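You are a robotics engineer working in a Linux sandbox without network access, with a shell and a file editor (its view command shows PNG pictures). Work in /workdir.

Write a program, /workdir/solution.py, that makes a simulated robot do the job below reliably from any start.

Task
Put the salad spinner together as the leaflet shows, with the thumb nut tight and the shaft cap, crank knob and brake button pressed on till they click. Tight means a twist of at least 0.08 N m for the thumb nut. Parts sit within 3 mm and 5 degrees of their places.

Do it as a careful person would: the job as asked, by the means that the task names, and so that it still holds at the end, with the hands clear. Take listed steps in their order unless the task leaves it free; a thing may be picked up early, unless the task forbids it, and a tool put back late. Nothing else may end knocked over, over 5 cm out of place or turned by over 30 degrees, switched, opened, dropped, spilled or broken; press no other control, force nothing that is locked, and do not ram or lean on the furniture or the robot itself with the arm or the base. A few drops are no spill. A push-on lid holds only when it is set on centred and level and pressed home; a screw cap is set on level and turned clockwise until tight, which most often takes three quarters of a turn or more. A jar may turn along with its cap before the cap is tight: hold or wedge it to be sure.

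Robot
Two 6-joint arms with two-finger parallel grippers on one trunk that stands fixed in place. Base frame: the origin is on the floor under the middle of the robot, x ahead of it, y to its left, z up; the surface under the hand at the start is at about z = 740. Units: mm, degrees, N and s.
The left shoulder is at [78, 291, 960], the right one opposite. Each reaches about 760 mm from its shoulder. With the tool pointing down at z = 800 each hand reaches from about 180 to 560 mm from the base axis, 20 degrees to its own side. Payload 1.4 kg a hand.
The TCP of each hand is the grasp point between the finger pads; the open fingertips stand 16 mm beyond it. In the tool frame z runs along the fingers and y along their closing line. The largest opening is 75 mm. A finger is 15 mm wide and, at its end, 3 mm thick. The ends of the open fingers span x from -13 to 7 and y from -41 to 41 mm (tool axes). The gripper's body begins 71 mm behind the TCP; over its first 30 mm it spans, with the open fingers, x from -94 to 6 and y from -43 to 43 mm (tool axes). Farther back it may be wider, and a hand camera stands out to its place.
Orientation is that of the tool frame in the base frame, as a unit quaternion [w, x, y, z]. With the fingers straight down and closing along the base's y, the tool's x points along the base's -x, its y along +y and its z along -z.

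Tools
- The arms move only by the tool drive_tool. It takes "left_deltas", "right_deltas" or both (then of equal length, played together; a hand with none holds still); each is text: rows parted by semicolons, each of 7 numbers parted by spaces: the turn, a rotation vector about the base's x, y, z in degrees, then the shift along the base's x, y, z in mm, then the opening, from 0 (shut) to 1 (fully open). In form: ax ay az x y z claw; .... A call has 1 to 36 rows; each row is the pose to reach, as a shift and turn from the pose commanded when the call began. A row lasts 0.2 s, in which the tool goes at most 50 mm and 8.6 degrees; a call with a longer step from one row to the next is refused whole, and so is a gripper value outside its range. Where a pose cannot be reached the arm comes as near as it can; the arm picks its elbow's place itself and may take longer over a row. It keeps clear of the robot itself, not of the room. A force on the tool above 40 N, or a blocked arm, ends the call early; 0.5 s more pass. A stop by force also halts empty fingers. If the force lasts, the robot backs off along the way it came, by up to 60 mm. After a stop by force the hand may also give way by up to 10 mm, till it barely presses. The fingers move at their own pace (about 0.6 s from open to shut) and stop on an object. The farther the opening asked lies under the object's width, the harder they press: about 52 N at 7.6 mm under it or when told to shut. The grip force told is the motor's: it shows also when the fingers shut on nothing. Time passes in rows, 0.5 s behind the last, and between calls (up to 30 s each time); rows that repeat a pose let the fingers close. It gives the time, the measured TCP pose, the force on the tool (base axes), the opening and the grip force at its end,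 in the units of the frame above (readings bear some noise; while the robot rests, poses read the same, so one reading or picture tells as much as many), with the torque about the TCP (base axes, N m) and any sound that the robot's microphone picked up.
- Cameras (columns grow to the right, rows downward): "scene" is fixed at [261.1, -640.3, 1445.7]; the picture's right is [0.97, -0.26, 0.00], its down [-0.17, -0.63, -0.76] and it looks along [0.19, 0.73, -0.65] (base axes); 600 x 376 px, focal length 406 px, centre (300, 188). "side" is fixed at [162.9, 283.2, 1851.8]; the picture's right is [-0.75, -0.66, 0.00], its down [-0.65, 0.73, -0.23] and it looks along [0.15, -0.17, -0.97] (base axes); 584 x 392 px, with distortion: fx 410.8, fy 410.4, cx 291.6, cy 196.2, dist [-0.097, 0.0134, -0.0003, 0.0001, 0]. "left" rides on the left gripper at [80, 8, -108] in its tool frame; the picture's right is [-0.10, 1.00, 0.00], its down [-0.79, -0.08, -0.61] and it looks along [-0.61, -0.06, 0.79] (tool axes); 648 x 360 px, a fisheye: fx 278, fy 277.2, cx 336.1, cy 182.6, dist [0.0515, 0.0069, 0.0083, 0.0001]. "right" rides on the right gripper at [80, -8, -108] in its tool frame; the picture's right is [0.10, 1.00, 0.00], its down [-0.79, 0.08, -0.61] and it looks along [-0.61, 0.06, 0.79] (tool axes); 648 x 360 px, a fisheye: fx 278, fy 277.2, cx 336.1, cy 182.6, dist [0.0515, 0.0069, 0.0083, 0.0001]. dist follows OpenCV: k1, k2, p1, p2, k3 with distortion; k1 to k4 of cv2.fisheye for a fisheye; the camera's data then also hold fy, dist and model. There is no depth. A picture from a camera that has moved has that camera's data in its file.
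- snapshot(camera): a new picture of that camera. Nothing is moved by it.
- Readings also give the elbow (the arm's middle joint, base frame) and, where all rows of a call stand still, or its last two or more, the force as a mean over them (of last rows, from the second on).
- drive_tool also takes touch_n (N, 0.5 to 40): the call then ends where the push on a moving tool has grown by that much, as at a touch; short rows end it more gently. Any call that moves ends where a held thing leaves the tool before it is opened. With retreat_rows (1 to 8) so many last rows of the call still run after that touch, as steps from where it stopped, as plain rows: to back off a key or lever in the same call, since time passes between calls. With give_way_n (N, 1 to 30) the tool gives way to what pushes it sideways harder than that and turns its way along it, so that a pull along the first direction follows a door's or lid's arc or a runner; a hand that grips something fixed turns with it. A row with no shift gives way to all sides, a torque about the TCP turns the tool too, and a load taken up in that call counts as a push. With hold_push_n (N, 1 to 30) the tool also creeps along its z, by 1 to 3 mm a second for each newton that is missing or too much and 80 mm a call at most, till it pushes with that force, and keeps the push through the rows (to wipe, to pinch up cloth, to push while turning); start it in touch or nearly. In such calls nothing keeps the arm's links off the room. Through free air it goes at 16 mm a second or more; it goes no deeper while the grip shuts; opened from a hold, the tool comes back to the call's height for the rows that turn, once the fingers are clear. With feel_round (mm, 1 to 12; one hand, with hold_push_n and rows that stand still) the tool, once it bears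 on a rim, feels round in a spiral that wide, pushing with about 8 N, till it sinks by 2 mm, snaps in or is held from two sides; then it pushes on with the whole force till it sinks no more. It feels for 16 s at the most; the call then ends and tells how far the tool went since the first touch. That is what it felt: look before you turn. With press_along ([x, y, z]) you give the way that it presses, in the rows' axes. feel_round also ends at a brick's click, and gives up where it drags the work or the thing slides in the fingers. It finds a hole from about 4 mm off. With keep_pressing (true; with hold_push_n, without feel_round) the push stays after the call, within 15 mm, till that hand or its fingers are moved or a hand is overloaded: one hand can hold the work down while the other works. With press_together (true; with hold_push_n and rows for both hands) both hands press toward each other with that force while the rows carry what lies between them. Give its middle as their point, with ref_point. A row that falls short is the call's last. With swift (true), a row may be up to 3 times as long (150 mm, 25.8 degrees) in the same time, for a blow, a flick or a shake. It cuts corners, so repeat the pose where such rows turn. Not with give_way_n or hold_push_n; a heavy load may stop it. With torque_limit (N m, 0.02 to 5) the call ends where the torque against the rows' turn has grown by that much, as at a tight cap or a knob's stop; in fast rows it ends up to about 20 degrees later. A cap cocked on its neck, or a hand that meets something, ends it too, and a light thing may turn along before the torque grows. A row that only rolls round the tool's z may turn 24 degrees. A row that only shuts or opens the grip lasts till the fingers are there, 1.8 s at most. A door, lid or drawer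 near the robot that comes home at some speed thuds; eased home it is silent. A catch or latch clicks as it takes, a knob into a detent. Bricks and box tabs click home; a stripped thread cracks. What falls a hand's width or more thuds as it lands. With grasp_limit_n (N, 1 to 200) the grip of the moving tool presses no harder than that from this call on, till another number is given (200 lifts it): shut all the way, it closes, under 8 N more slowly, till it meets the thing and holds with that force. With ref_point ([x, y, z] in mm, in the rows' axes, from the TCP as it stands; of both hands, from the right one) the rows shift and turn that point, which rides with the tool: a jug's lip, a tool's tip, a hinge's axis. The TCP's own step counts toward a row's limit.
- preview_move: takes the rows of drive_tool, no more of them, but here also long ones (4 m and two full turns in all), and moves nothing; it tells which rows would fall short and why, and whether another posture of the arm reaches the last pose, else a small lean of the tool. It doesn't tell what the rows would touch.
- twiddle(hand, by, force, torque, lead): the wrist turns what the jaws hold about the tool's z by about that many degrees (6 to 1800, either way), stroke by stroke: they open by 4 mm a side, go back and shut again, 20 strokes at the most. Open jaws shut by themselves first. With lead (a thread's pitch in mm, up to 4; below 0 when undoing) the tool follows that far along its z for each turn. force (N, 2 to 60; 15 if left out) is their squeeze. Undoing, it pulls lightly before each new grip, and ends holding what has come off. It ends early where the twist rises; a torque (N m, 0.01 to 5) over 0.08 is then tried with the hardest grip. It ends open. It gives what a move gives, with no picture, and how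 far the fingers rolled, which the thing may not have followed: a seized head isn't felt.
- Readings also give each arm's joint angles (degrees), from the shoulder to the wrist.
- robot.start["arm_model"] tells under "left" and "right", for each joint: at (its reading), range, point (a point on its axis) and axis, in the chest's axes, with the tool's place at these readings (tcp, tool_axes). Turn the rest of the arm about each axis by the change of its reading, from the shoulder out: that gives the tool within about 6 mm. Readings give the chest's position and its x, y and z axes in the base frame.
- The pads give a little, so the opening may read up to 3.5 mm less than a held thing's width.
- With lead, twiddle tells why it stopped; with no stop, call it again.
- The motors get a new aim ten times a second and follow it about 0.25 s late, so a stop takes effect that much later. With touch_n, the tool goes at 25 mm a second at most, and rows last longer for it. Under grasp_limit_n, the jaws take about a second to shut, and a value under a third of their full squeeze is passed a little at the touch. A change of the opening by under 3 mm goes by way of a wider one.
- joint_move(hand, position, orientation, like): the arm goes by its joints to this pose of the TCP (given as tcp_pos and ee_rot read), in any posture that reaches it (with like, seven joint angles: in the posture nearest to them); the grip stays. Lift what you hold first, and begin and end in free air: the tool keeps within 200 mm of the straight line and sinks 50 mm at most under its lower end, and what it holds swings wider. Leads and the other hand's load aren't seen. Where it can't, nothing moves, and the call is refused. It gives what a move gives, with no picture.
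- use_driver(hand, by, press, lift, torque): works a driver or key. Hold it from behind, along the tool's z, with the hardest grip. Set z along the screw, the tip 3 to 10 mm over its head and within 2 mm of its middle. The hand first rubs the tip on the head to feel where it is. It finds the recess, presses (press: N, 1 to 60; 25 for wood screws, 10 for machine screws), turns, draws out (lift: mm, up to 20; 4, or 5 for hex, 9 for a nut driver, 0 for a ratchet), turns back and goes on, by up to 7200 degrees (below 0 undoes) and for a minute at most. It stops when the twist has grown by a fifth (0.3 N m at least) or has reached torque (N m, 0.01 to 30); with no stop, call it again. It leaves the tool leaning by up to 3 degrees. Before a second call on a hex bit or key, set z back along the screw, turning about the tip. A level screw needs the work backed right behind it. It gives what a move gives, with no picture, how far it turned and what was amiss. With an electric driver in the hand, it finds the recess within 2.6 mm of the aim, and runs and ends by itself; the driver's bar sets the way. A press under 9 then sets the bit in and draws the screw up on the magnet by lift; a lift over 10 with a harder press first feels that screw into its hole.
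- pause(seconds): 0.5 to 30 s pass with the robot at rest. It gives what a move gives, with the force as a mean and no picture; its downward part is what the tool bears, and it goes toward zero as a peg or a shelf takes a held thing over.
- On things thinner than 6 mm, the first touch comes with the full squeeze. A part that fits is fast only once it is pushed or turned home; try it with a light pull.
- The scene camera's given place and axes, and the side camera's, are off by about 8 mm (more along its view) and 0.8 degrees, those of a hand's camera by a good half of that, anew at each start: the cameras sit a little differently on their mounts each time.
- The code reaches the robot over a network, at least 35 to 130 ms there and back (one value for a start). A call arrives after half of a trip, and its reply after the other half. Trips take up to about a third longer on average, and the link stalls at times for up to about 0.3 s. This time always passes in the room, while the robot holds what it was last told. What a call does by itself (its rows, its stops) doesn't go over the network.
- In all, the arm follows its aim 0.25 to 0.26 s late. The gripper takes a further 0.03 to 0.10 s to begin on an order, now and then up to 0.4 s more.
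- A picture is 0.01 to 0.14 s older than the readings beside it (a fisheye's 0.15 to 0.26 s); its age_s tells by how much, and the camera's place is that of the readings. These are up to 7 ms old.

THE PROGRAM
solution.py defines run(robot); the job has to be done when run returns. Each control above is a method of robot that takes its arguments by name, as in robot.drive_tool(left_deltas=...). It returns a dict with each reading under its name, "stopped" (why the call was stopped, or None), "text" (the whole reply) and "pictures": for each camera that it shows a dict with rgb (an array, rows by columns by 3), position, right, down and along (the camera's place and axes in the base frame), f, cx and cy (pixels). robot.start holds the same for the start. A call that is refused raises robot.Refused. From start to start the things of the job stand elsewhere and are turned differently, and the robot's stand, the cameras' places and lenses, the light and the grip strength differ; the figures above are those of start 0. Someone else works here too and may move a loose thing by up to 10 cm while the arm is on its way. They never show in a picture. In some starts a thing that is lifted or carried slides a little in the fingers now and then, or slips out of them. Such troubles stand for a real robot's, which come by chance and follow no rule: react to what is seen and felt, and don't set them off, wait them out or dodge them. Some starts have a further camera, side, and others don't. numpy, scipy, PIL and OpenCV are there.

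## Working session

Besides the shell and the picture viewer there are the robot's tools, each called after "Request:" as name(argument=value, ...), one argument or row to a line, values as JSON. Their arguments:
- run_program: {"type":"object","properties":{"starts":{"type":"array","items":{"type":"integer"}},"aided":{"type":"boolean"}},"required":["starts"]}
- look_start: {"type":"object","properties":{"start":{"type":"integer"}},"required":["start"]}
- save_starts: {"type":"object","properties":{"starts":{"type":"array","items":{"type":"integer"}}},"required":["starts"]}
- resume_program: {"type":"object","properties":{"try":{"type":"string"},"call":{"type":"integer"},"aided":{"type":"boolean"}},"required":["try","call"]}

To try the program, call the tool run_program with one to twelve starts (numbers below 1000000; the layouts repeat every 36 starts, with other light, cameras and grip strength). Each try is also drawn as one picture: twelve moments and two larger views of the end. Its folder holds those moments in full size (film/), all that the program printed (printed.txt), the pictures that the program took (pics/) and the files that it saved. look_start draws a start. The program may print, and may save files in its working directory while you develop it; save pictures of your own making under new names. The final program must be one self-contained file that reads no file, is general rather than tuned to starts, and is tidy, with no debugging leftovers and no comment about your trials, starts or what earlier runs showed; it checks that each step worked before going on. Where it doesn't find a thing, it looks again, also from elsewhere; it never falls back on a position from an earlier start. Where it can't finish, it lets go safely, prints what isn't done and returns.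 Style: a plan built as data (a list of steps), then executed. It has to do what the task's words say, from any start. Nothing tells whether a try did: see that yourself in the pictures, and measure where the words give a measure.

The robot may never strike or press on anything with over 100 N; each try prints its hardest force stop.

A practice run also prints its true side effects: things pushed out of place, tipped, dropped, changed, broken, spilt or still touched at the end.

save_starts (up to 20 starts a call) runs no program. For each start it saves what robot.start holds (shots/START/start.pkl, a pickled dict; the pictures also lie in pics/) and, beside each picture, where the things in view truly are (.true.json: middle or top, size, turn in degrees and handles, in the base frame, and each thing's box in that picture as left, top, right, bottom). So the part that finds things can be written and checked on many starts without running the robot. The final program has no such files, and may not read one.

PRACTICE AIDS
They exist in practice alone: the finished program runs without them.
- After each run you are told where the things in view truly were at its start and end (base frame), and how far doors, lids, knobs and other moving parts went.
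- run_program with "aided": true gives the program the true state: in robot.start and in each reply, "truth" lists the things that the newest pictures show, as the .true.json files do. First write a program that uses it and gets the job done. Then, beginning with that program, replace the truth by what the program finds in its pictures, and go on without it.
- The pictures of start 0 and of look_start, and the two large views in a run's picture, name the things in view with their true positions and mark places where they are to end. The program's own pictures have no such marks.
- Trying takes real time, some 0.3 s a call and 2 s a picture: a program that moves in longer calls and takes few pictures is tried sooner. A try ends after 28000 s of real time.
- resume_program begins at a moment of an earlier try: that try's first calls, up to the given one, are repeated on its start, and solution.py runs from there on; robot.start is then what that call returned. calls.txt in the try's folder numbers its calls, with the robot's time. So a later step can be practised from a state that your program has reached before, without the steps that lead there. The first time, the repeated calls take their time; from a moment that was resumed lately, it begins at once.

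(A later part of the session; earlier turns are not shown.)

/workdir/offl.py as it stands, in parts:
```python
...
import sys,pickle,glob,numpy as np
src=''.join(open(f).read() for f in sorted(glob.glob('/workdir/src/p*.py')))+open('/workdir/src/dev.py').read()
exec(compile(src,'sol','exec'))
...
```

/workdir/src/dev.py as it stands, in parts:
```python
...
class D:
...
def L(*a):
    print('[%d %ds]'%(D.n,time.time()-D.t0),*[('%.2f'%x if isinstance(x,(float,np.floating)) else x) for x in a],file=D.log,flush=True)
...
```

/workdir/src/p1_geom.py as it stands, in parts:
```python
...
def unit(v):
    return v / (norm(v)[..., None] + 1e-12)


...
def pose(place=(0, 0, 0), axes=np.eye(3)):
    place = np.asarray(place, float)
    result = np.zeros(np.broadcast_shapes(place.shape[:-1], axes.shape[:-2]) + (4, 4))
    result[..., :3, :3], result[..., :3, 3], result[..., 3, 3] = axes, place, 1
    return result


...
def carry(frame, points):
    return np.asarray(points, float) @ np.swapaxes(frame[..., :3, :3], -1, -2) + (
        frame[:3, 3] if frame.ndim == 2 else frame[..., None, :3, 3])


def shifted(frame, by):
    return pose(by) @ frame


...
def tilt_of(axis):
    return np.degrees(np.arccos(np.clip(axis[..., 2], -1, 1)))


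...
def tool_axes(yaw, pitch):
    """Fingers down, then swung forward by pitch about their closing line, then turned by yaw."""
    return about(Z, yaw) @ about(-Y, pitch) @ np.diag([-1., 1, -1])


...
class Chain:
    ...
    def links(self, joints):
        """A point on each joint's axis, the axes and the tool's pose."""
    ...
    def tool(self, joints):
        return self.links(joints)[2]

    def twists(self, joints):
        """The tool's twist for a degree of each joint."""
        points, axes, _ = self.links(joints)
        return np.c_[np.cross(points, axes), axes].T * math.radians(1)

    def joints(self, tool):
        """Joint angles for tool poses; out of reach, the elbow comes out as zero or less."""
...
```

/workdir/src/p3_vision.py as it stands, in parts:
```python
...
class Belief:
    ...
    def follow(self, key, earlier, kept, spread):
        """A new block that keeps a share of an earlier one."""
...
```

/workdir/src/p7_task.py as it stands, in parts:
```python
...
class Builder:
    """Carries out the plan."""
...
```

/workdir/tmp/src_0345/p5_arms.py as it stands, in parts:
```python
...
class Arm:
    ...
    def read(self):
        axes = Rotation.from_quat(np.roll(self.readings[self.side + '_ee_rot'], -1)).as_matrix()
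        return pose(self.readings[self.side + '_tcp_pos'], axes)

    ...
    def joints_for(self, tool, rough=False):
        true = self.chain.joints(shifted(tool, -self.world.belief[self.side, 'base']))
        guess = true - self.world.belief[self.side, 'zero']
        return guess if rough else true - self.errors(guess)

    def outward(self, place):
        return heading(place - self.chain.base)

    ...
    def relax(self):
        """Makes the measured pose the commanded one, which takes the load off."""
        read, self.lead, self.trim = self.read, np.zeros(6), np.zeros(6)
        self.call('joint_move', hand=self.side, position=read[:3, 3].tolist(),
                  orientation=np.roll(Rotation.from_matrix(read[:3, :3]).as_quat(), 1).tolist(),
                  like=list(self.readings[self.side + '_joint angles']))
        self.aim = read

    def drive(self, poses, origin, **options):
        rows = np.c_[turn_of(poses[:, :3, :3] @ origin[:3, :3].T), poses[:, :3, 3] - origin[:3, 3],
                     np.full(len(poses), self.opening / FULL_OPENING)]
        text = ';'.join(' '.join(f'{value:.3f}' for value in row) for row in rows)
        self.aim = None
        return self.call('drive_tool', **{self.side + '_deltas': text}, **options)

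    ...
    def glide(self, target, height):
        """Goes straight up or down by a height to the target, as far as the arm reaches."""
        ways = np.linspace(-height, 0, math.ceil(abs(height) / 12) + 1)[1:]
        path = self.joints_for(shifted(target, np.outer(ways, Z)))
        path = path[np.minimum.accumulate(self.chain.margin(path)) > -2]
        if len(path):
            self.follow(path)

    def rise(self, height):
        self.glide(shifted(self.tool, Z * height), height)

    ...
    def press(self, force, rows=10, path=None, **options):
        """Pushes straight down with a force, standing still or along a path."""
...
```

```bash
cd /workdir && head -30 runs/033*/log.txt | grep " E\[" | cut -c1-120; cat mk.sh; cat >> src/dev.py <<'E'

def stiff(robot):
    B=Builder(robot); a=B.arms[0]; D.quiet=1; K=np.array([80,80,80,10,10,10.])
    def show(tag,cmd=None):
        r=a.readings; q=a.joints; tw=a.chain.twists(q); p=a.read[:3,3]; F=np.array(r['left_contact_force']); T=np.array(r['left_torque'])
        v=(tw[:3]+np.cross(tw[3:].T,p).T)*180/np.pi/1000; tau=F@v+T@tw[3:]*180/np.pi
        L(tag,'p',p,'F',F,'T',np.array2string(T,precision=2),'tau',np.array2string(tau,precision=2),'dq',None if cmd is None else np.array2string(a.chain.joints(cmd)-q,precision=2))
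        return v
    for x,y,pitch in ((700,300,48),(520,330,20)):
        goal=pose((x,y,800),tool_axes(a.outward(np.array([x,y,0.])),pitch))
        a.opening=0; a.follow([a.joints_for(shifted(goal,Z*120)),a.joints_for(goal)]); a.glide(shifted(goal,-Z*22),-22)
        a.press(3,rows=12); a.relax(); v=show('touch')
        home=a.read
        for d in (8,16,24):
            cmd=shifted(home,-Z*d); a.drive(np.array([cmd]*3),shifted(home,-Z*(d-8))); show('plain %d'%d,cmd)
        a.relax(); show('relaxed')
        C=v@np.diag(1/K)@v.T; L('C z',-C@Z*1000)
        for tag,way in (('down',-Z),('C',unit(-C@Z))):
            a.aim=None; a.follow([a.joints_for(shifted(goal,-Z*15))]); a.press(3,rows=12); show('start')
            for f in (8,14,22):
                a.drive(np.array([a.read]*10),a.read,hold_push_n=f,press_along=way.tolist()); show(tag+' %d'%f)
            a.relax(); show('relaxed')
        a.rise(100)
E
./mk.sh "EXPERIMENT=stiff"
```

```text
[24 55s]    lid E[ 651.3 -213.8  773.5] y-52 t0.1 T[655, -208, 773] y-52 t0
[24 55s]    disc E[467.1 433.3 775.3] y-0 t0.7 T[471, 437, 773] y177 t0
[24 55s]    basket E[653.5 262.6 789.6] y0 t0.2 T[657, 267, 790] y-90 t0
[24 55s]    bowl E[638.2  57.3 799.7] y-0 t0.2 T[642, 62, 799] y-90 t0
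[24 55s]    board E[592.5  57.2 765. ] y-0 t0.0 T[597, 62, 759] y-90 t0
[24 55s]    wheel E[ 441.  -137.5  764.7] y-4 t0.3 T[446, -133, 764] y135 t0
[24 55s]    gear E[499.7  15.5 758.7] y8 t0.2 T[504, 20, 758] y26 t0
[24 55s]    cap E[518.9 179.7 760.4] y0 t0.5 T[523, 184, 760] y119 t0
[24 55s]    nut E[ 513.4 -383.6  759.7] y-0 t0.1 T[521, -378, 752] y179 t88
[24 55s]    knob E[ 441.9 -359.1  768.5] y0 t0.5 T[447, -354, 768] y172 t0
[24 55s]    button E[415.9  46.3 757.7] y0 t0.3 T[422, 51, 753] y56 t37
#!/bin/bash
# ./mk.sh final | ./mk.sh "python lines"
cd /workdir
if [ "$1" = final ]; then cat src/p*.py > solution.py; else cat src/p*.py src/dev.py > solution.py; echo "$1" >> solution.py; fi
python3 -m py_compile solution.py && wc -l solution.py
2332 solution.py
```

```bash
cd /workdir && sed -i 's/((700,300,48),(520,330,20))/((690,425,48),(520,300,20))/' src/dev.py && ./mk.sh "EXPERIMENT=stiff"
```

```text
2332 solution.py
```

Request:
run_program(
  starts=[176],
  aided=true,
)

```text
start 176: the program ran to its end; ended at 87 s after 48 calls; force stops 0; side effects: none; picture: runs/034_start176/film.png
truly, at the start (base frame, mm): spinner basket middle [657.0, 267.0, 790.0], turned -90.0 degrees; drive disc middle [471.0, 437.0, 773.0], turned 177.0 degrees; spinner lid middle [655.0, -208.0, 773.0], turned -52.0 degrees; small gear middle [504.0, 20.0, 758.0], turned 26.0 degrees; crank wheel middle [446.0, -133.0, 764.0], turned 135.0 degrees; shaft cap middle [523.0, 184.0, 760.0], turned 119.0 degrees; thumb nut middle [521.0, -378.0, 752.0], turned 179.0 degrees; crank knob middle [447.0, -354.0, 768.0], turned 172.0 degrees; brake button middle [422.0, 51.0, 753.0], turned 56.0 degrees; spinner board middle [597.0, 62.0, 759.0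], turned -90.0 degrees; spinner bowl middle [642.0, 62.0, 799.0], turned -90.0 degrees
truly, at the end (base frame, mm): spinner basket middle [657.0, 267.0, 790.0], turned -90.0 degrees; drive disc middle [470.0, 424.0, 773.0], turned -172.0 degrees; spinner lid middle [656.0, -208.0, 773.0], turned -52.0 degrees; small gear middle [504.0, 20.0, 758.0], turned 26.0 degrees; crank wheel middle [446.0, -133.0, 764.0], turned 135.0 degrees; shaft cap middle [523.0, 184.0, 760.0], turned 119.0 degrees; thumb nut middle [521.0, -378.0, 752.0], turned 179.0 degrees; crank knob middle [447.0, -354.0, 768.0], turned 172.0 degrees; brake button middle [422.0, 51.0, 753.0], turned 55.0 degrees; spinner bowl middle [642.0, 62.0, 799.0], turned -90.0 degrees; spinner board middle [597.0, 62.0, 759.0], turned -90.0 degrees; green napkin middle [550.0, 733.0, 760.0], its own corners [[571.0, 718.0, 740.0], [533.0, 612.0, 741.0], [596.0, 693.0, 751.0], [532.0, 876.0, 741.0]], 18% lying open
calls 48 pics 0 real 253s
```

```bash
cd /workdir && cut -c1-230 runs/034*/log.txt
```

```text
[5 16s] touch p [699. 425. 765.] F [ 5.   1.3 -0.9] T [ 0.01 -0.03  0.  ] tau [-0.21 -0.47 -1.2  -0.85  0.05 -0.02] dq None
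[6 20s] plain 8 p [700.4 426.6 763.8] F [-1.2 -0.7  1.3] T [-0.01 -0.01  0.  ] tau [ 0.3  -0.57 -0.13  0.03 -0.08  0.03] dq [ 0.08  0.82 -0.55  0.5  -0.15 -0.01]
[7 26s] plain 16 p [702.3 426.5 763.3] F [-2.  -0.8  3.3] T [-0.07  0.31  0.03] tau [ 0.23 -1.36 -0.35  0.18 -0.04  0.04] dq [ 0.04  1.5  -0.33 -0.04 -0.16 -0.06]
[8 31s] plain 24 p [704.1 428.7 762.4] F [-6.1 -2.3  6.7] T [-0.11  0.78  0.11] tau [ 0.59 -2.21  0.04  0.87 -0.05  0.07] dq [ 0.2   2.1  -0.08 -0.46 -0.11  0.06]
[9 34s] relaxed p [705.1 429.1 765.5] F [ 3.9 -0.3  0.5] T [-0.01  0.37  0.08] tau [ 0.62 -0.69 -0.92 -0.4  -0.08  0.04] dq None
[9 34s] C z [-5.8 -1.1 -9.3]
[12 41s] start p [693.7 425.7 764.8] F [0.1 0.1 0.7] T [ 0.   -0.01  0.01] tau [-0.06 -0.47 -0.31 -0.14  0.02  0.  ] dq None
[13 52s] down 8 p [703.9 426.9 762.7] F [-2.  -0.6  6.3] T [-0.1   0.64 -0.02] tau [ 0.15 -2.95 -1.2   0.01 -0.04 -0.02] dq None
[14 61s] down 14 p [714.7 428.5 760.8] F [-5.7 -1.8 11.9] T [-0.18  0.93  0.08] tau [ 0.37 -5.57 -2.09 -0.02 -0.05  0.08] dq None
[15 70s] down 22 p [719.5 428.8 759.6] F [-11.   -1.9  19. ] T [-0.4   1.96  0.  ] tau [-0.16 -8.16 -2.49  0.74 -0.    0.03] dq None
[16 73s] relaxed p [721.2 428.3 763. ] F [-6.6 -1.5  1.4] T [-0.04 -0.07 -0.01] tau [ 0.16  0.36  1.24  0.89 -0.09  0.05] dq None
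[19 81s] start p [693.9 425.2 764.4] F [-1.9 -0.7  0.5] T [-0.02  0.02  0.03] tau [ 0.18  0.1   0.43  0.33 -0.04  0.05] dq None
[20 88s] C 8 p [695.4 425.7 769. ] F [ 1.6 -0.3  6.6] T [-0.25  0.99  0.02] tau [ 0.37 -3.41 -1.99 -0.35 -0.11  0.08] dq None
[21 95s] C 14 p [695.3 424.2 774.6] F [-1.7 -0.7 14.2] T [-0.41  2.06  0.07] tau [ 0.16 -6.48 -2.91 -0.11  0.    0.05] dq None
[22 103s] C 22 p [701.9 424.9 783.6] F [ 0.  -1.7 21.2] T [-0.53  3.39  0.09] tau [ 1.   -9.96 -4.93 -0.66 -0.13 -0.03] dq None
[23 107s] relaxed p [706.8 424.  792.6] F [0.1 0.6 1.5] T [-0.04  0.53 -0.01] tau [-0.37 -0.47 -0.14  0.2   0.11 -0.09] dq None
[29 129s] touch p [521.7 300.2 767.5] F [-2.  -0.7  0.3] T [ 0.01 -0.04  0.01] tau [ 0.31  0.21  0.64  0.43 -0.1   0.04] dq None
[30 136s] plain 8 p [521.8 299.9 767.1] F [-1.5  0.8  3.8] T [ 0.02  0.07 -0.02] tau [-0.35 -1.32 -0.33  0.27  0.15 -0.06] dq [-0.04  0.99  0.16 -1.04  0.01  0.07]
[31 142s] plain 16 p [521.8 300.  766.6] F [-2.8  0.6  7. ] T [-0.01  0.    0.02] tau [-0.3  -2.55 -0.72  0.37  0.1  -0.  ] dq [-0.03  1.95  0.39 -2.23  0.01  0.09]
[32 149s] plain 24 p [521.7 300.1 766.3] F [-4.7  0.6 11.6] T [-0.01  0.07 -0.02] tau [-0.26 -4.15 -1.09  0.7   0.08 -0.04] dq [-0.02  2.98  0.54 -3.41  0.01  0.1 ]
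[33 152s] relaxed p [521.6 299.9 767.6] F [-0.1  0.5 -0.7] T [ 0.02  0.03 -0.01] tau [-0.22  0.36  0.25  0.08  0.1  -0.04] dq None
[33 152s] C z [-3.3 -0.  -3.4]
[36 159s] start p [527.1 300.3 766.9] F [-1.9  0.5  3.5] T [-0.01  0.    0.05] tau [-0.28 -1.2  -0.19  0.29  0.09  0.03] dq None
[37 170s] down 8 p [527.1 300.4 766.4] F [-4.  -0.1  8.8] T [0.02 0.06 0.02] tau [ 0.03 -3.1  -0.7   0.6   0.01  0.02] dq None
[38 184s] down 14 p [527.4 300.2 765.8] F [-6.4  0.3 14.9] T [0.04 0.09 0.01] tau [-0.15 -5.34 -1.34  0.91  0.09 -0.02] dq None
[39 196s] down 22 p [527.3 300.2 764.8] F [-12.1  -0.1  23.6] T [0.04 0.03 0.  ] tau [ 0.04 -8.17 -1.47  1.81  0.01 -0.01] dq None
[40 201s] relaxed p [527.5 299.8 767.5] F [-0.6 -0.7  1.1] T [0.02 0.02 0.  ] tau [ 0.33 -0.36 -0.04  0.11 -0.1   0.02] dq None
[43 211s] start p [527.4 300.1 766.7] F [-1.2  0.4  3.6] T [-0.04  0.01  0.  ] tau [-0.19 -1.37 -0.47  0.12  0.03 -0.  ] dq None
[44 223s] C 8 p [526.4 300.9 766.1] F [-1.2 -0.1  8.8] T [ 0.    0.   -0.03] tau [ 0.08 -3.7  -1.86 -0.24 -0.03 -0.02] dq None
[45 232s] C 14 p [524.9 300.6 764.9] F [-2.6 -0.1 14.7] T [0.01 0.02 0.  ] tau [ 0.04 -6.02 -2.92 -0.44 -0.   -0.  ] dq None
[46 247s] C 22 p [522.7 300.4 762.6] F [-10.6   0.   28.5] T [0.   0.04 0.  ] tau [ -0.   -10.49  -3.54  -0.22   0.    -0.  ] dq None
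[47 251s] relaxed p [524.8 300.2 765.8] F [-1.9 -0.3  1.5] T [ 0.02 -0.02  0.01] tau [ 0.13 -0.32  0.32  0.26 -0.03  0.01] dq None
[48 253s] END pics 0 cpu 0.84
```

```bash
cd /workdir
python3 - <<'E'
s=open('/workdir/src/dev.py').read()
s=s[:s.index('def stiff')]+'''def stiff(robot):
    B=Builder(robot); a=B.arms[1]; D.quiet=1; K=np.array([80,80,80,10,10,10.])
    def show(tag):
        r=a.readings; L(tag,'p',a.read[:3,3],'pitch',tilt_of(-a.read[:3,2]),'F',r['right_contact_force'],'T',r['right_torque'],r['stopped'])
    def ff(q,f):
        pts,ax,T=a.chain.links(q); return a.chain.tool(q+np.degrees(np.cross(ax,carry(T,Z*12)-pts)[:,2]*-f/1000/K))
    for x,y,pitch in ((700,-352,44),):
        goal=pose((x,y,800),tool_axes(a.outward(np.array([x,y,0.])),pitch))
        a.opening=0; a.follow([a.joints_for(shifted(goal,Z*120)),a.joints_for(goal)]); a.glide(shifted(goal,-Z*22),-22)
        a.press(3,rows=12); show('touch'); a.relax(); show('relaxed')
        q=a.joints; last=0
        for f in (8,14,22,30,3,0):
            n=math.ceil(abs(f-last)/2.5)
            a.drive(np.array([ff(q,x) for x in [*np.linspace(last,f,n+1)[1:],f,f]]),ff(q,last)); show('ff %d'%f); L(ff(q,f)[:3,3]); last=f
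            if a.readings['stopped']: break
        a.relax(); show('relaxed'); q=a.joints; last=0
        for f in (8,14,22,3):
            n=math.ceil(abs(f-last)/2.5)
            a.drive(np.array([ff(q,x) for x in [*np.linspace(last,f,n+1)[1:],f,f]]),ff(q,last),hold_push_n=f,press_along=[0,0,-1]); show('ff+hold %d'%f); last=f
        a.relax(); show('relaxed')
        a.rise(100)
'''
open('/workdir/src/dev.py','w').write(s)
E
./mk.sh "EXPERIMENT=stiff"
```

```text
2331 solution.py
```

Request:
run_program(
  starts=[176],
  aided=true,
)

```text
start 176: the program ran to its end; ended at 25 s after 13 calls; force stops 0; side effects: spinner board is still touched; picture: runs/035_start176/film.png
truly, at the start (base frame, mm): spinner basket middle [657.0, 267.0, 790.0], turned -90.0 degrees; drive disc middle [471.0, 437.0, 773.0], turned 177.0 degrees; spinner lid middle [655.0, -208.0, 773.0], turned -52.0 degrees; small gear middle [504.0, 20.0, 758.0], turned 26.0 degrees; crank wheel middle [446.0, -133.0, 764.0], turned 135.0 degrees; shaft cap middle [523.0, 184.0, 760.0], turned 119.0 degrees; thumb nut middle [521.0, -378.0, 752.0], turned 179.0 degrees; crank knob middle [447.0, -354.0, 768.0], turned 172.0 degrees; brake button middle [422.0, 51.0, 753.0], turned 56.0 degrees; spinner board middle [597.0, 62.0, 759.0], turned -90.0 degrees; spinner bowl middle [642.0, 62.0, 799.0], turned -90.0 degrees
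truly, at the end (base frame, mm): spinner basket middle [667.0, 267.0, 790.0], turned -88.0 degrees; drive disc middle [475.0, 430.0, 773.0], turned 179.0 degrees; spinner lid middle [684.0, -208.0, 773.0], turned -50.0 degrees; small gear middle [524.0, 15.0, 758.0], turned 28.0 degrees; crank wheel middle [471.0, -141.0, 764.0], turned 137.0 degrees; shaft cap middle [536.0, 179.0, 760.0], turned 121.0 degrees; thumb nut middle [524.0, -382.0, 752.0], turned -178.0 degrees; crank knob middle [481.0, -361.0, 768.0], turned 174.0 degrees; brake button middle [424.0, 50.0, 747.0], turned 47.0 degrees; spinner leaflet middle [920.0, 18.0, 873.0], turned -94.0 degrees; spinner bowl middle [660.0, 62.0, 799.0], turned -88.0 degrees; spinner board middle [615.0, 60.0, 759.0], turned -88.0 degrees
calls 13 pics 0 real 56s
```

```bash
cd /workdir && cut -c1-230 runs/035*/log.txt
```

```text
[4 11s] touch p [ 707.  -353.6  776.2] pitch 46.20 F [-0.9, 0.1, 1.7] T [-0.01, 0.07, 0.0] None
[5 12s] relaxed p [ 707.6 -353.7  777.2] pitch 46.30 F [-7.7, 0.5, 1.0] T [-0.01, -0.04, -0.04] None
[6 17s] ff 8 p [ 705.8 -353.6  773.1] pitch 45.69 F [1.4, 0.5, 8.3] T [0.01, -0.05, 0.02] None
[6 17s] [ 656.3 -349.4  710. ]
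[7 25s]   reply ['stops so far: 1', 'stopped in row 5 (right hand): the arm was blocked (hand on something outside); the commanded pose is now the measured one']
[7 25s] ff 14 p [ 710.6 -353.1  779.4] pitch 47.33 F [-3.1, 0.5, 0.1] T [0.02, -0.04, 0.02] stopped in row 5 (right hand): the arm was blocked (hand on something outside); the commanded pose is now the measured one
[7 25s] [ 612.2 -345.8  667.5]
[8 26s]   reply ['stops so far: 1']
[8 26s] relaxed p [ 709.8 -353.   779. ] pitch 47.07 F [-1.3, -0.3, 0.2] T [0.0, -0.01, -0.01] None
[9 31s]   reply ['stops so far: 1']
[9 31s] ff+hold 8 p [ 708.1 -353.   772.6] pitch 46.31 F [-0.9, 0.9, 8.6] T [-0.04, 0.01, 0.02] None
[10 39s]   reply ['stops so far: 2', 'stopped in row 5 (right hand): the arm was blocked (hand on something outside); the commanded pose is now the measured one']
[10 39s] ff+hold 14 p [ 713.1 -353.3  779.5] pitch 48.11 F [-3.2, -0.1, 1.1] T [0.0, -0.05, 0.03] stopped in row 5 (right hand): the arm was blocked (hand on something outside); the commanded pose is now the measured one
[11 45s]   reply ['stops so far: 3', 'stopped in row 6 (right hand): the arm was blocked (hand on something outside); the commanded pose is now the measured one']
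[11 45s] ff+hold 22 p [ 711.1 -352.3  780.2] pitch 50.12 F [-1.3, 1.0, 0.7] T [0.01, -0.05, -0.01] stopped in row 6 (right hand): the arm was blocked (hand on something outside); the commanded pose is now the measured one
[12 54s]   reply ['right hand out of reach, approached as far as the arm can: row 6 (row 6: the arm is stretched; short by 24.0 mm and 4.0 degrees)', 'stops so far: 4', 'stopped in row 7 (right hand): the arm was blocked (hand on 
[12 54s] ff+hold 3 p [ 778.3 -353.2  794.2] pitch 59.49 F [-1.9, 0.5, -0.1] T [0.01, 0.07, 0.01] stopped in row 7 (right hand): the arm was blocked (hand on something outside); the commanded pose is now the measured one
[13 56s]   reply ['stops so far: 4']
[13 56s] relaxed p [ 792.6 -355.   828.9] pitch 65.15 F [-0.8, -0.1, 2.2] T [-0.01, 0.03, -0.02] None
[13 56s] END pics 0 cpu 0.60
```

```bash
cd /workdir && grep -h -B2 -A2 "heard" runs/0{21,22,23,26,29,31,32}*/log.txt | grep -E "heard|press" | cut -c1-150; python3 - <<'E'
s=open('/workdir/src/dev.py').read()
s=s[:s.index('def stiff')]+'''def stiff(robot):
    B=Builder(robot); a=B.arms[1]; D.quiet=1; K=np.array([80,80,80,10,10,10.])
    def show(tag):
        r=a.readings; L(tag,'p',a.read[:3,3],'pitch',tilt_of(-a.read[:3,2]),'F',r['right_contact_force'],'T',r['right_torque'],bool(r['stopped']))
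    def dq(q,f,rho):
        pts,ax,T=a.chain.links(q); return np.degrees(np.cross(ax,carry(T,Z*12)-pts)@(X*rho-Z)*f/1000/K)
    def ff(q,f,rho=0): return a.chain.tool(q+dq(q,f,rho))
    goal=pose((695,-352,800),tool_axes(a.outward(np.array([695,-352,0.])),42))
    a.opening=0; a.follow([a.joints_for(shifted(goal,Z*120)),a.joints_for(goal)])
    def touch():
        a.aim=None; a.follow([a.joints_for(shifted(goal,-Z*20))]); a.press(3,rows=10); a.relax(); show('touch'); return a.joints
    for rho,fs in((0,(8,9.5,11,12.5)),(.4,(12,15,18,21,24))):
        q=touch(); last=0
        for f in fs:
            n=math.ceil(abs(f-last)/2.5)
            a.drive(np.array([ff(q,x,rho) for x in [*np.linspace(last,f,n+1)[1:],f,f,f,f]]),ff(q,last,rho)); show('ff %d'%f); L(dq(q,f,rho),(ff(q,f,rho)-ff(q,0))[:3,3]); last=f
            if a.readings['stopped']: break
        a.relax()
    q=touch()
    a.drive(np.array([ff(q,x) for x in (2,4,6,8)]),ff(q,0)); show('pre')
    for f in (12,16,20):
        a.drive(np.array([a.read]*10),a.read,hold_push_n=f,press_along=[0,0,-1]); show('hold %d'%f)
        if a.readings['stopped']: break
    a.relax(); show('relaxed')
    a.rise(100)
'''
open('/workdir/src/dev.py','w').write(s)
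E
./mk.sh "EXPERIMENT=stiff"
```

```text
[207 434s]   press 3 {}  off [ 2.  -1.1 -0.3] F [0.6, -0.4, 4.0] w 19.00 T[494, 160, 872] y84 t2
[208 448s]   reply ['heard: snap']
[208 448s]   press 14 {}  off [ 2.7 -1.3 -3.3] F [-1.6, 1.4, 15.2] w 19.00 T[494, 160, 871] y84 t2
[371 139s]   reply ['heard: snap']
[371 139s]   press 3 {}  off [ 0.3 -0.3 -1.3] F [2.2, -1.4, 4.0] w 17.10 T[546, 150, 877] y-145 t1
[409 254s]   press 3 {}  off [0.4 0.1 1.3] F [-0.7, 0.1, 3.0] w 24.80 T[456, 114, 859] y-73 t2
[410 272s]   reply ['heard: snap']
[410 272s]   press 14 {}  off [ 1.2 -0.1 -1.2] F [-3.3, 0.5, 13.8] w 24.80 T[457, 114, 857] y-73 t1
[411 277s]   reply ['heard: pop']
[412 280s]   reply ['heard: snap']
[281 920s]   press 3 {}  off [ 1.4 -1.4 -1.1] F [0.0, -0.1, 3.8] w 18.90 T[494, 11, 872] y11 t2
[282 933s]   reply ['heard: snap']
[282 933s]   press 14 {}  off [ 1.4 -0.8 -3. ] F [-0.6, 1.0, 11.9] w 18.90 T[494, 11, 871] y11 t3
[283 941s]   press 3 {}  off [ 1.5 -0.9 -2.6] F [-1.2, 1.3, 5.8] w 18.90 T[494, 11, 871] y11 t3
[201 592s]   press 3 {}  off [ 1.1  0.9 -0.6] F [0.3, -1.8, 3.3] w 18.90 T[444, 162, 872] y115 t3
[202 603s]   reply ['heard: snap']
[202 603s]   press 14 {}  off [ 0.7  2.5 -2.3] F [0.6, -3.5, 13.8] w 18.90 T[444, 163, 871] y114 t1
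[203 610s]   press 3 {}  off [ 0.6  2.4 -1.8] F [-0.4, -0.8, 6.3] w 18.90 T[444, 163, 871] y114 t1
[442 1451s]   reply ['heard: snap']
[442 1451s]   press 3 {}  off [ 0.3  0.  -0.9] F [-0.9, -0.8, 3.6] w 17.00 T[450, 116, 877] y163 t1
[443 1460s]   press 14 {}  off [ 2.  -0.6 -1.6] F [-2.9, 1.9, 12.8] w 17.00 T[451, 116, 877] y162 t1
[518 1673s]   press 3 {}  off [ 2.1 -0.1 -1.7] F [-0.6, 0.6, 3.9] w 25.00 T[380, 183, 863] y67 t13
[519 1688s]   reply ['heard: snap']
[519 1688s]   press 14 {}  off [10.3 -1.5 -7.7] F [-2.4, -1.1, 11.7] w 25.10 T[387, 182, 857] y66 t1
[520 1698s]   press 3 {}  off [10.2 -1.9 -7.5] F [-2.9, 0.6, 5.9] w 25.10 T[388, 182, 857] y66 t1
[521 1702s]   reply ['heard: pop']
[522 1705s]   reply ['heard: snap']
2335 solution.py
```

Request:
run_program(
  starts=[176],
  aided=true,
)

```text
start 176: the program ran to its end; ended at 51 s after 30 calls; force stops 0; side effects: none; picture: runs/036_start176/film.png
truly, at the start (base frame, mm): spinner basket middle [657.0, 267.0, 790.0], turned -90.0 degrees; drive disc middle [471.0, 437.0, 773.0], turned 177.0 degrees; spinner lid middle [655.0, -208.0, 773.0], turned -52.0 degrees; small gear middle [504.0, 20.0, 758.0], turned 26.0 degrees; crank wheel middle [446.0, -133.0, 764.0], turned 135.0 degrees; shaft cap middle [523.0, 184.0, 760.0], turned 119.0 degrees; thumb nut middle [521.0, -378.0, 752.0], turned 179.0 degrees; crank knob middle [447.0, -354.0, 768.0], turned 172.0 degrees; brake button middle [422.0, 51.0, 753.0], turned 56.0 degrees; spinner board middle [597.0, 62.0, 759.0], turned -90.0 degrees; spinner bowl middle [642.0, 62.0, 799.0], turned -90.0 degrees
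truly, at the end (base frame, mm): spinner basket middle [657.0, 267.0, 790.0], turned -90.0 degrees; drive disc middle [471.0, 437.0, 773.0], turned 177.0 degrees; spinner lid middle [656.0, -208.0, 773.0], turned -52.0 degrees; small gear middle [504.0, 20.0, 758.0], turned 26.0 degrees; crank wheel middle [446.0, -133.0, 764.0], turned 135.0 degrees; shaft cap middle [523.0, 184.0, 760.0], turned 119.0 degrees; thumb nut middle [521.0, -378.0, 752.0], turned 179.0 degrees; crank knob middle [447.0, -354.0, 768.0], turned 172.0 degrees; brake button middle [422.0, 51.0, 753.0], turned 55.0 degrees; spinner leaflet middle [920.0, 18.0, 873.0], turned -94.0 degrees; spinner bowl middle [642.0, 62.0, 799.0], turned -90.0 degrees; spinner board middle [597.0, 62.0, 759.0], turned -90.0 degrees
calls 30 pics 0 real 132s
```

```bash
cd /workdir && cut -c1-230 runs/036*/log.txt
```

```text
[7 16s] touch p [ 701.6 -352.5  777.5] pitch 44.46 F [2.6, 0.0, 0.8] T [0.02, 0.07, -0.01] False
[8 25s] ff 8 p [ 699.3 -353.3  772.9] pitch 43.73 F [0.3, -0.3, 7.1] T [-0.02, -0.03, -0.01] False
[8 25s] [ 0.   3.6  2.2  6.7 -0.   0. ] [-50.2   4.1 -64.7]
[9 32s] ff 9 p [ 698.9 -353.3  772. ] pitch 43.59 F [2.3, 0.6, 8.7] T [0.0, 0.0, -0.02] False
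[9 32s] [ 0.   4.3  2.6  7.9 -0.   0. ] [-60.5   5.  -75.5]
[10 39s]   reply ['stops so far: 1', 'stopped in row 5 (right hand): the arm was blocked (hand on something outside); the commanded pose is now the measured one']
[10 39s] ff 11 p [ 705.2 -353.3  780.2] pitch 45.33 F [-1.0, -0.1, 0.9] T [-0.02, -0.08, 0.01] True
[10 39s] [ 0.   5.   3.   9.2 -0.   0. ] [-71.1   5.8 -86. ]
[11 41s]   reply ['stops so far: 1']
[12 41s]   reply ['stops so far: 1']
[13 42s]   reply ['stops so far: 1']
[14 46s]   reply ['stops so far: 1']
[15 49s]   reply ['stops so far: 1']
[15 49s] touch p [ 703.2 -353.4  777. ] pitch 44.35 F [-2.4, 0.1, 0.5] T [-0.03, -0.02, -0.01] False
[16 57s]   reply ['stops so far: 1']
[16 57s] ff 12 p [ 702.4 -352.4  772.1] pitch 43.99 F [-3.6, 0.2, 11.2] T [-0.02, 0.05, -0.03] False
[16 57s] [ 0.2  4.8  2.4  4.2 -0.4  0.1] [-46.    7.  -73.3]
[17 62s]   reply ['stops so far: 1']
[17 62s] ff 15 p [ 702.4 -351.8  770.7] pitch 43.99 F [-1.9, -1.1, 13.3] T [-0.02, 0.03, -0.03] False
[17 62s] [ 0.2  6.   2.9  5.2 -0.5  0.1] [-59.    8.9 -90.2]
[18 69s]   reply ['stops so far: 1']
[18 69s] ff 18 p [ 701.8 -351.6  769.5] pitch 43.74 F [-3.6, 0.5, 14.8] T [-0.01, 0.05, -0.02] False
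[18 69s] [ 0.3  7.2  3.5  6.3 -0.6  0.2] [ -72.6   10.7 -106.4]
[19 76s]   reply ['stops so far: 2', 'stopped in row 6 (right hand): the arm was blocked (hand on something outside); the commanded pose is now the measured one']
[19 76s] ff 21 p [ 707.8 -352.9  779. ] pitch 45.70 F [-2.4, -0.2, 1.2] T [0.01, -0.01, 0.01] True
[19 76s] [ 0.3  8.4  4.1  7.3 -0.7  0.2] [ -86.6   12.6 -121.9]
[20 77s]   reply ['stops so far: 2']
[21 77s]   reply ['stops so far: 2']
[22 78s]   reply ['stops so far: 2']
[23 82s]   reply ['stops so far: 2']
[24 85s]   reply ['stops so far: 2']
[24 85s] touch p [ 704.5 -352.5  777.7] pitch 44.96 F [1.6, -0.5, 0.3] T [0.04, 0.04, 0.0] False
[25 90s]   reply ['stops so far: 2']
[25 90s] pre p [ 702.7 -351.2  772.4] pitch 44.20 F [-5.5, 0.7, 7.5] T [0.02, -0.07, 0.03] False
[26 102s]   reply ['stops so far: 2']
[26 102s] hold 12 p [ 703.2 -353.1  772.1] pitch 44.21 F [1.3, -0.1, 11.7] T [0.04, 0.08, -0.01] False
[27 115s]   reply ['stops so far: 2']
[27 115s] hold 16 p [ 703.5 -353.1  770.8] pitch 43.84 F [-7.7, 1.1, 15.0] T [0.03, 0.02, 0.01] False
[28 126s]   reply ['stops so far: 2']
[28 126s] hold 20 p [ 709.  -354.5  769.2] pitch 44.83 F [-7.0, 1.4, 18.4] T [0.03, 0.15, -0.01] False
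[29 129s]   reply ['stops so far: 2']
[29 129s] relaxed p [ 711.3 -354.3  776.4] pitch 45.48 F [-6.4, 0.3, 1.6] T [-0.01, -0.07, 0.0] False
[30 132s]   reply ['stops so far: 2']
[30 132s] END pics 0 cpu 0.58
```

```bash
cd /workdir
grep -h -B2 -A3 "feel_round" runs/0{21,22,23,25,26,27,29,30,31,32,33}*/log.txt | grep -E "press|^--" | cut -c1-170; grep -h "stroke " runs/031*/log.txt | cut -c1-200
```

```text
[364 1287s]   press 3 {}  off [5.8 5.  9.7] F [2.2, 1.4, 3.6] w 23.10 T[672, 25, 890] y145 t176
[365 1319s]   press 8 {'feel_round': 4}  off [12.5 10.1  4.4] F [-0.4, 0.8, -0.2] w 23.10 T[679, 30, 883] y145 t171
[366 1325s]   press 3 {}  off [12.6  9.9  1.1] F [0.0, -0.4, 1.1] w 23.10 T[679, 30, 880] y145 t170
[315 903s]   stroke 194.80 False dragged -0.13 above 5.41 share 0.81 nut E[436.1 116.6 885.6] y45 t0.3 T[436, 116, 885] y-166 t0 lid E[441.8 161.7 860.6] y-98 t0.3 T[443, 161, 860] y-98 t0 T [0.0, 0.0
[322 942s]   stroke 194.90 False dragged 2.92 above 4.87 share 0.77 nut E[434.  116.6 884.9] y42 t0.4 T[435, 117, 885] y-1 t0 lid E[442.  161.3 860.6] y-101 t0.3 T[443, 161, 860] y-100 t0 T [0.01, 0.0
[329 986s]   stroke 194.94 False dragged 0.53 above 4.36 share 0.73 nut E[433.9 116.5 884.4] y41 t0.4 T[434, 117, 884] y163 t0 lid E[442.2 161.  860.5] y-101 t0.3 T[443, 161, 860] y-101 t0 T [-0.02, 0
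[336 1027s]   stroke 195.03 False dragged 0.41 above 3.97 share 0.78 nut E[433.2 117.4 884. ] y41 t0.4 T[434, 117, 884] y-31 t0 lid E[441.8 161.9 860.4] y-101 t0.3 T[443, 162, 860] y-101 t0 T [0.01, -
[343 1069s]   stroke 194.42 False dragged 0.18 above 3.44 share 0.73 nut E[433.3 117.4 883.4] y41 t0.4 T[433, 117, 883] y134 t0 lid E[442.1 161.8 860.4] y-102 t0.3 T[443, 162, 860] y-102 t0 T [0.01, 0
[350 1105s]   stroke 194.52 False dragged 0.52 above 2.84 share 0.70 nut E[432.8 117.  882.7] y40 t0.5 T[433, 117, 883] y-60 t0 lid E[442.  161.3 860.4] y-102 t0.3 T[443, 162, 860] y-102 t0 T [-0.04, 
[357 1140s]   stroke 194.85 False dragged 0.09 above 2.25 share 0.68 nut E[431.8 117.2 882.1] y40 t0.5 T[432, 117, 882] y105 t0 lid E[441.1 161.4 860.3] y-102 t0.3 T[442, 162, 860] y-102 t0 T [-0.01, 
[364 1175s]   stroke 194.94 False dragged 0.16 above 1.70 share 0.70 nut E[431.8 117.3 881.6] y40 t0.5 T[432, 117, 881] y-90 t0 lid E[441.3 161.5 860.4] y-102 t0.3 T[442, 162, 860] y-103 t0 T [0.01, -
[371 1212s]   stroke 194.82 False dragged 0.96 above 1.03 share 0.69 nut E[431.  117.3 880.9] y39 t0.6 T[432, 117, 881] y75 t0 lid E[441.2 161.4 860.4] y-103 t0.4 T[442, 162, 860] y-103 t0 T [0.0, 0.0
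[378 1251s]   stroke 194.84 False dragged 0.32 above 0.41 share 0.70 nut E[430.3 117.  880.2] y39 t0.6 T[431, 117, 880] y-119 t0 lid E[440.6 161.  860.3] y-104 t0.4 T[442, 162, 860] y-103 t0 T [-0.01,
[385 1288s]   stroke 194.51 False dragged -0.03 above -0.08 share 0.68 nut E[430.8 116.9 879.7] y39 t0.5 T[432, 117, 880] y45 t0 lid E[441.2 160.9 860.3] y-104 t0.3 T[442, 161, 860] y-104 t0 T [-0.01,
[392 1317s]   stroke 37.03 True dragged 1.88 above -0.35 share 0.55 nut E[429.  117.1 879.5] y37 t0.4 T[430, 117, 880] y21 t0 lid E[440.8 160.7 860.3] y-106 t0.2 T[442, 161, 860] y-106 t0 T [0.01, -0.
[398 1335s]   stroke 14.80 True dragged 6.44 above -0.18 share 0.61 nut E[423.5 118.3 879.7] y31 t0.4 T[425, 118, 880] y15 t0 lid E[440.2 160.2 860.3] y-112 t0.2 T[442, 161, 860] y-112 t0 T [0.01, -0.
```

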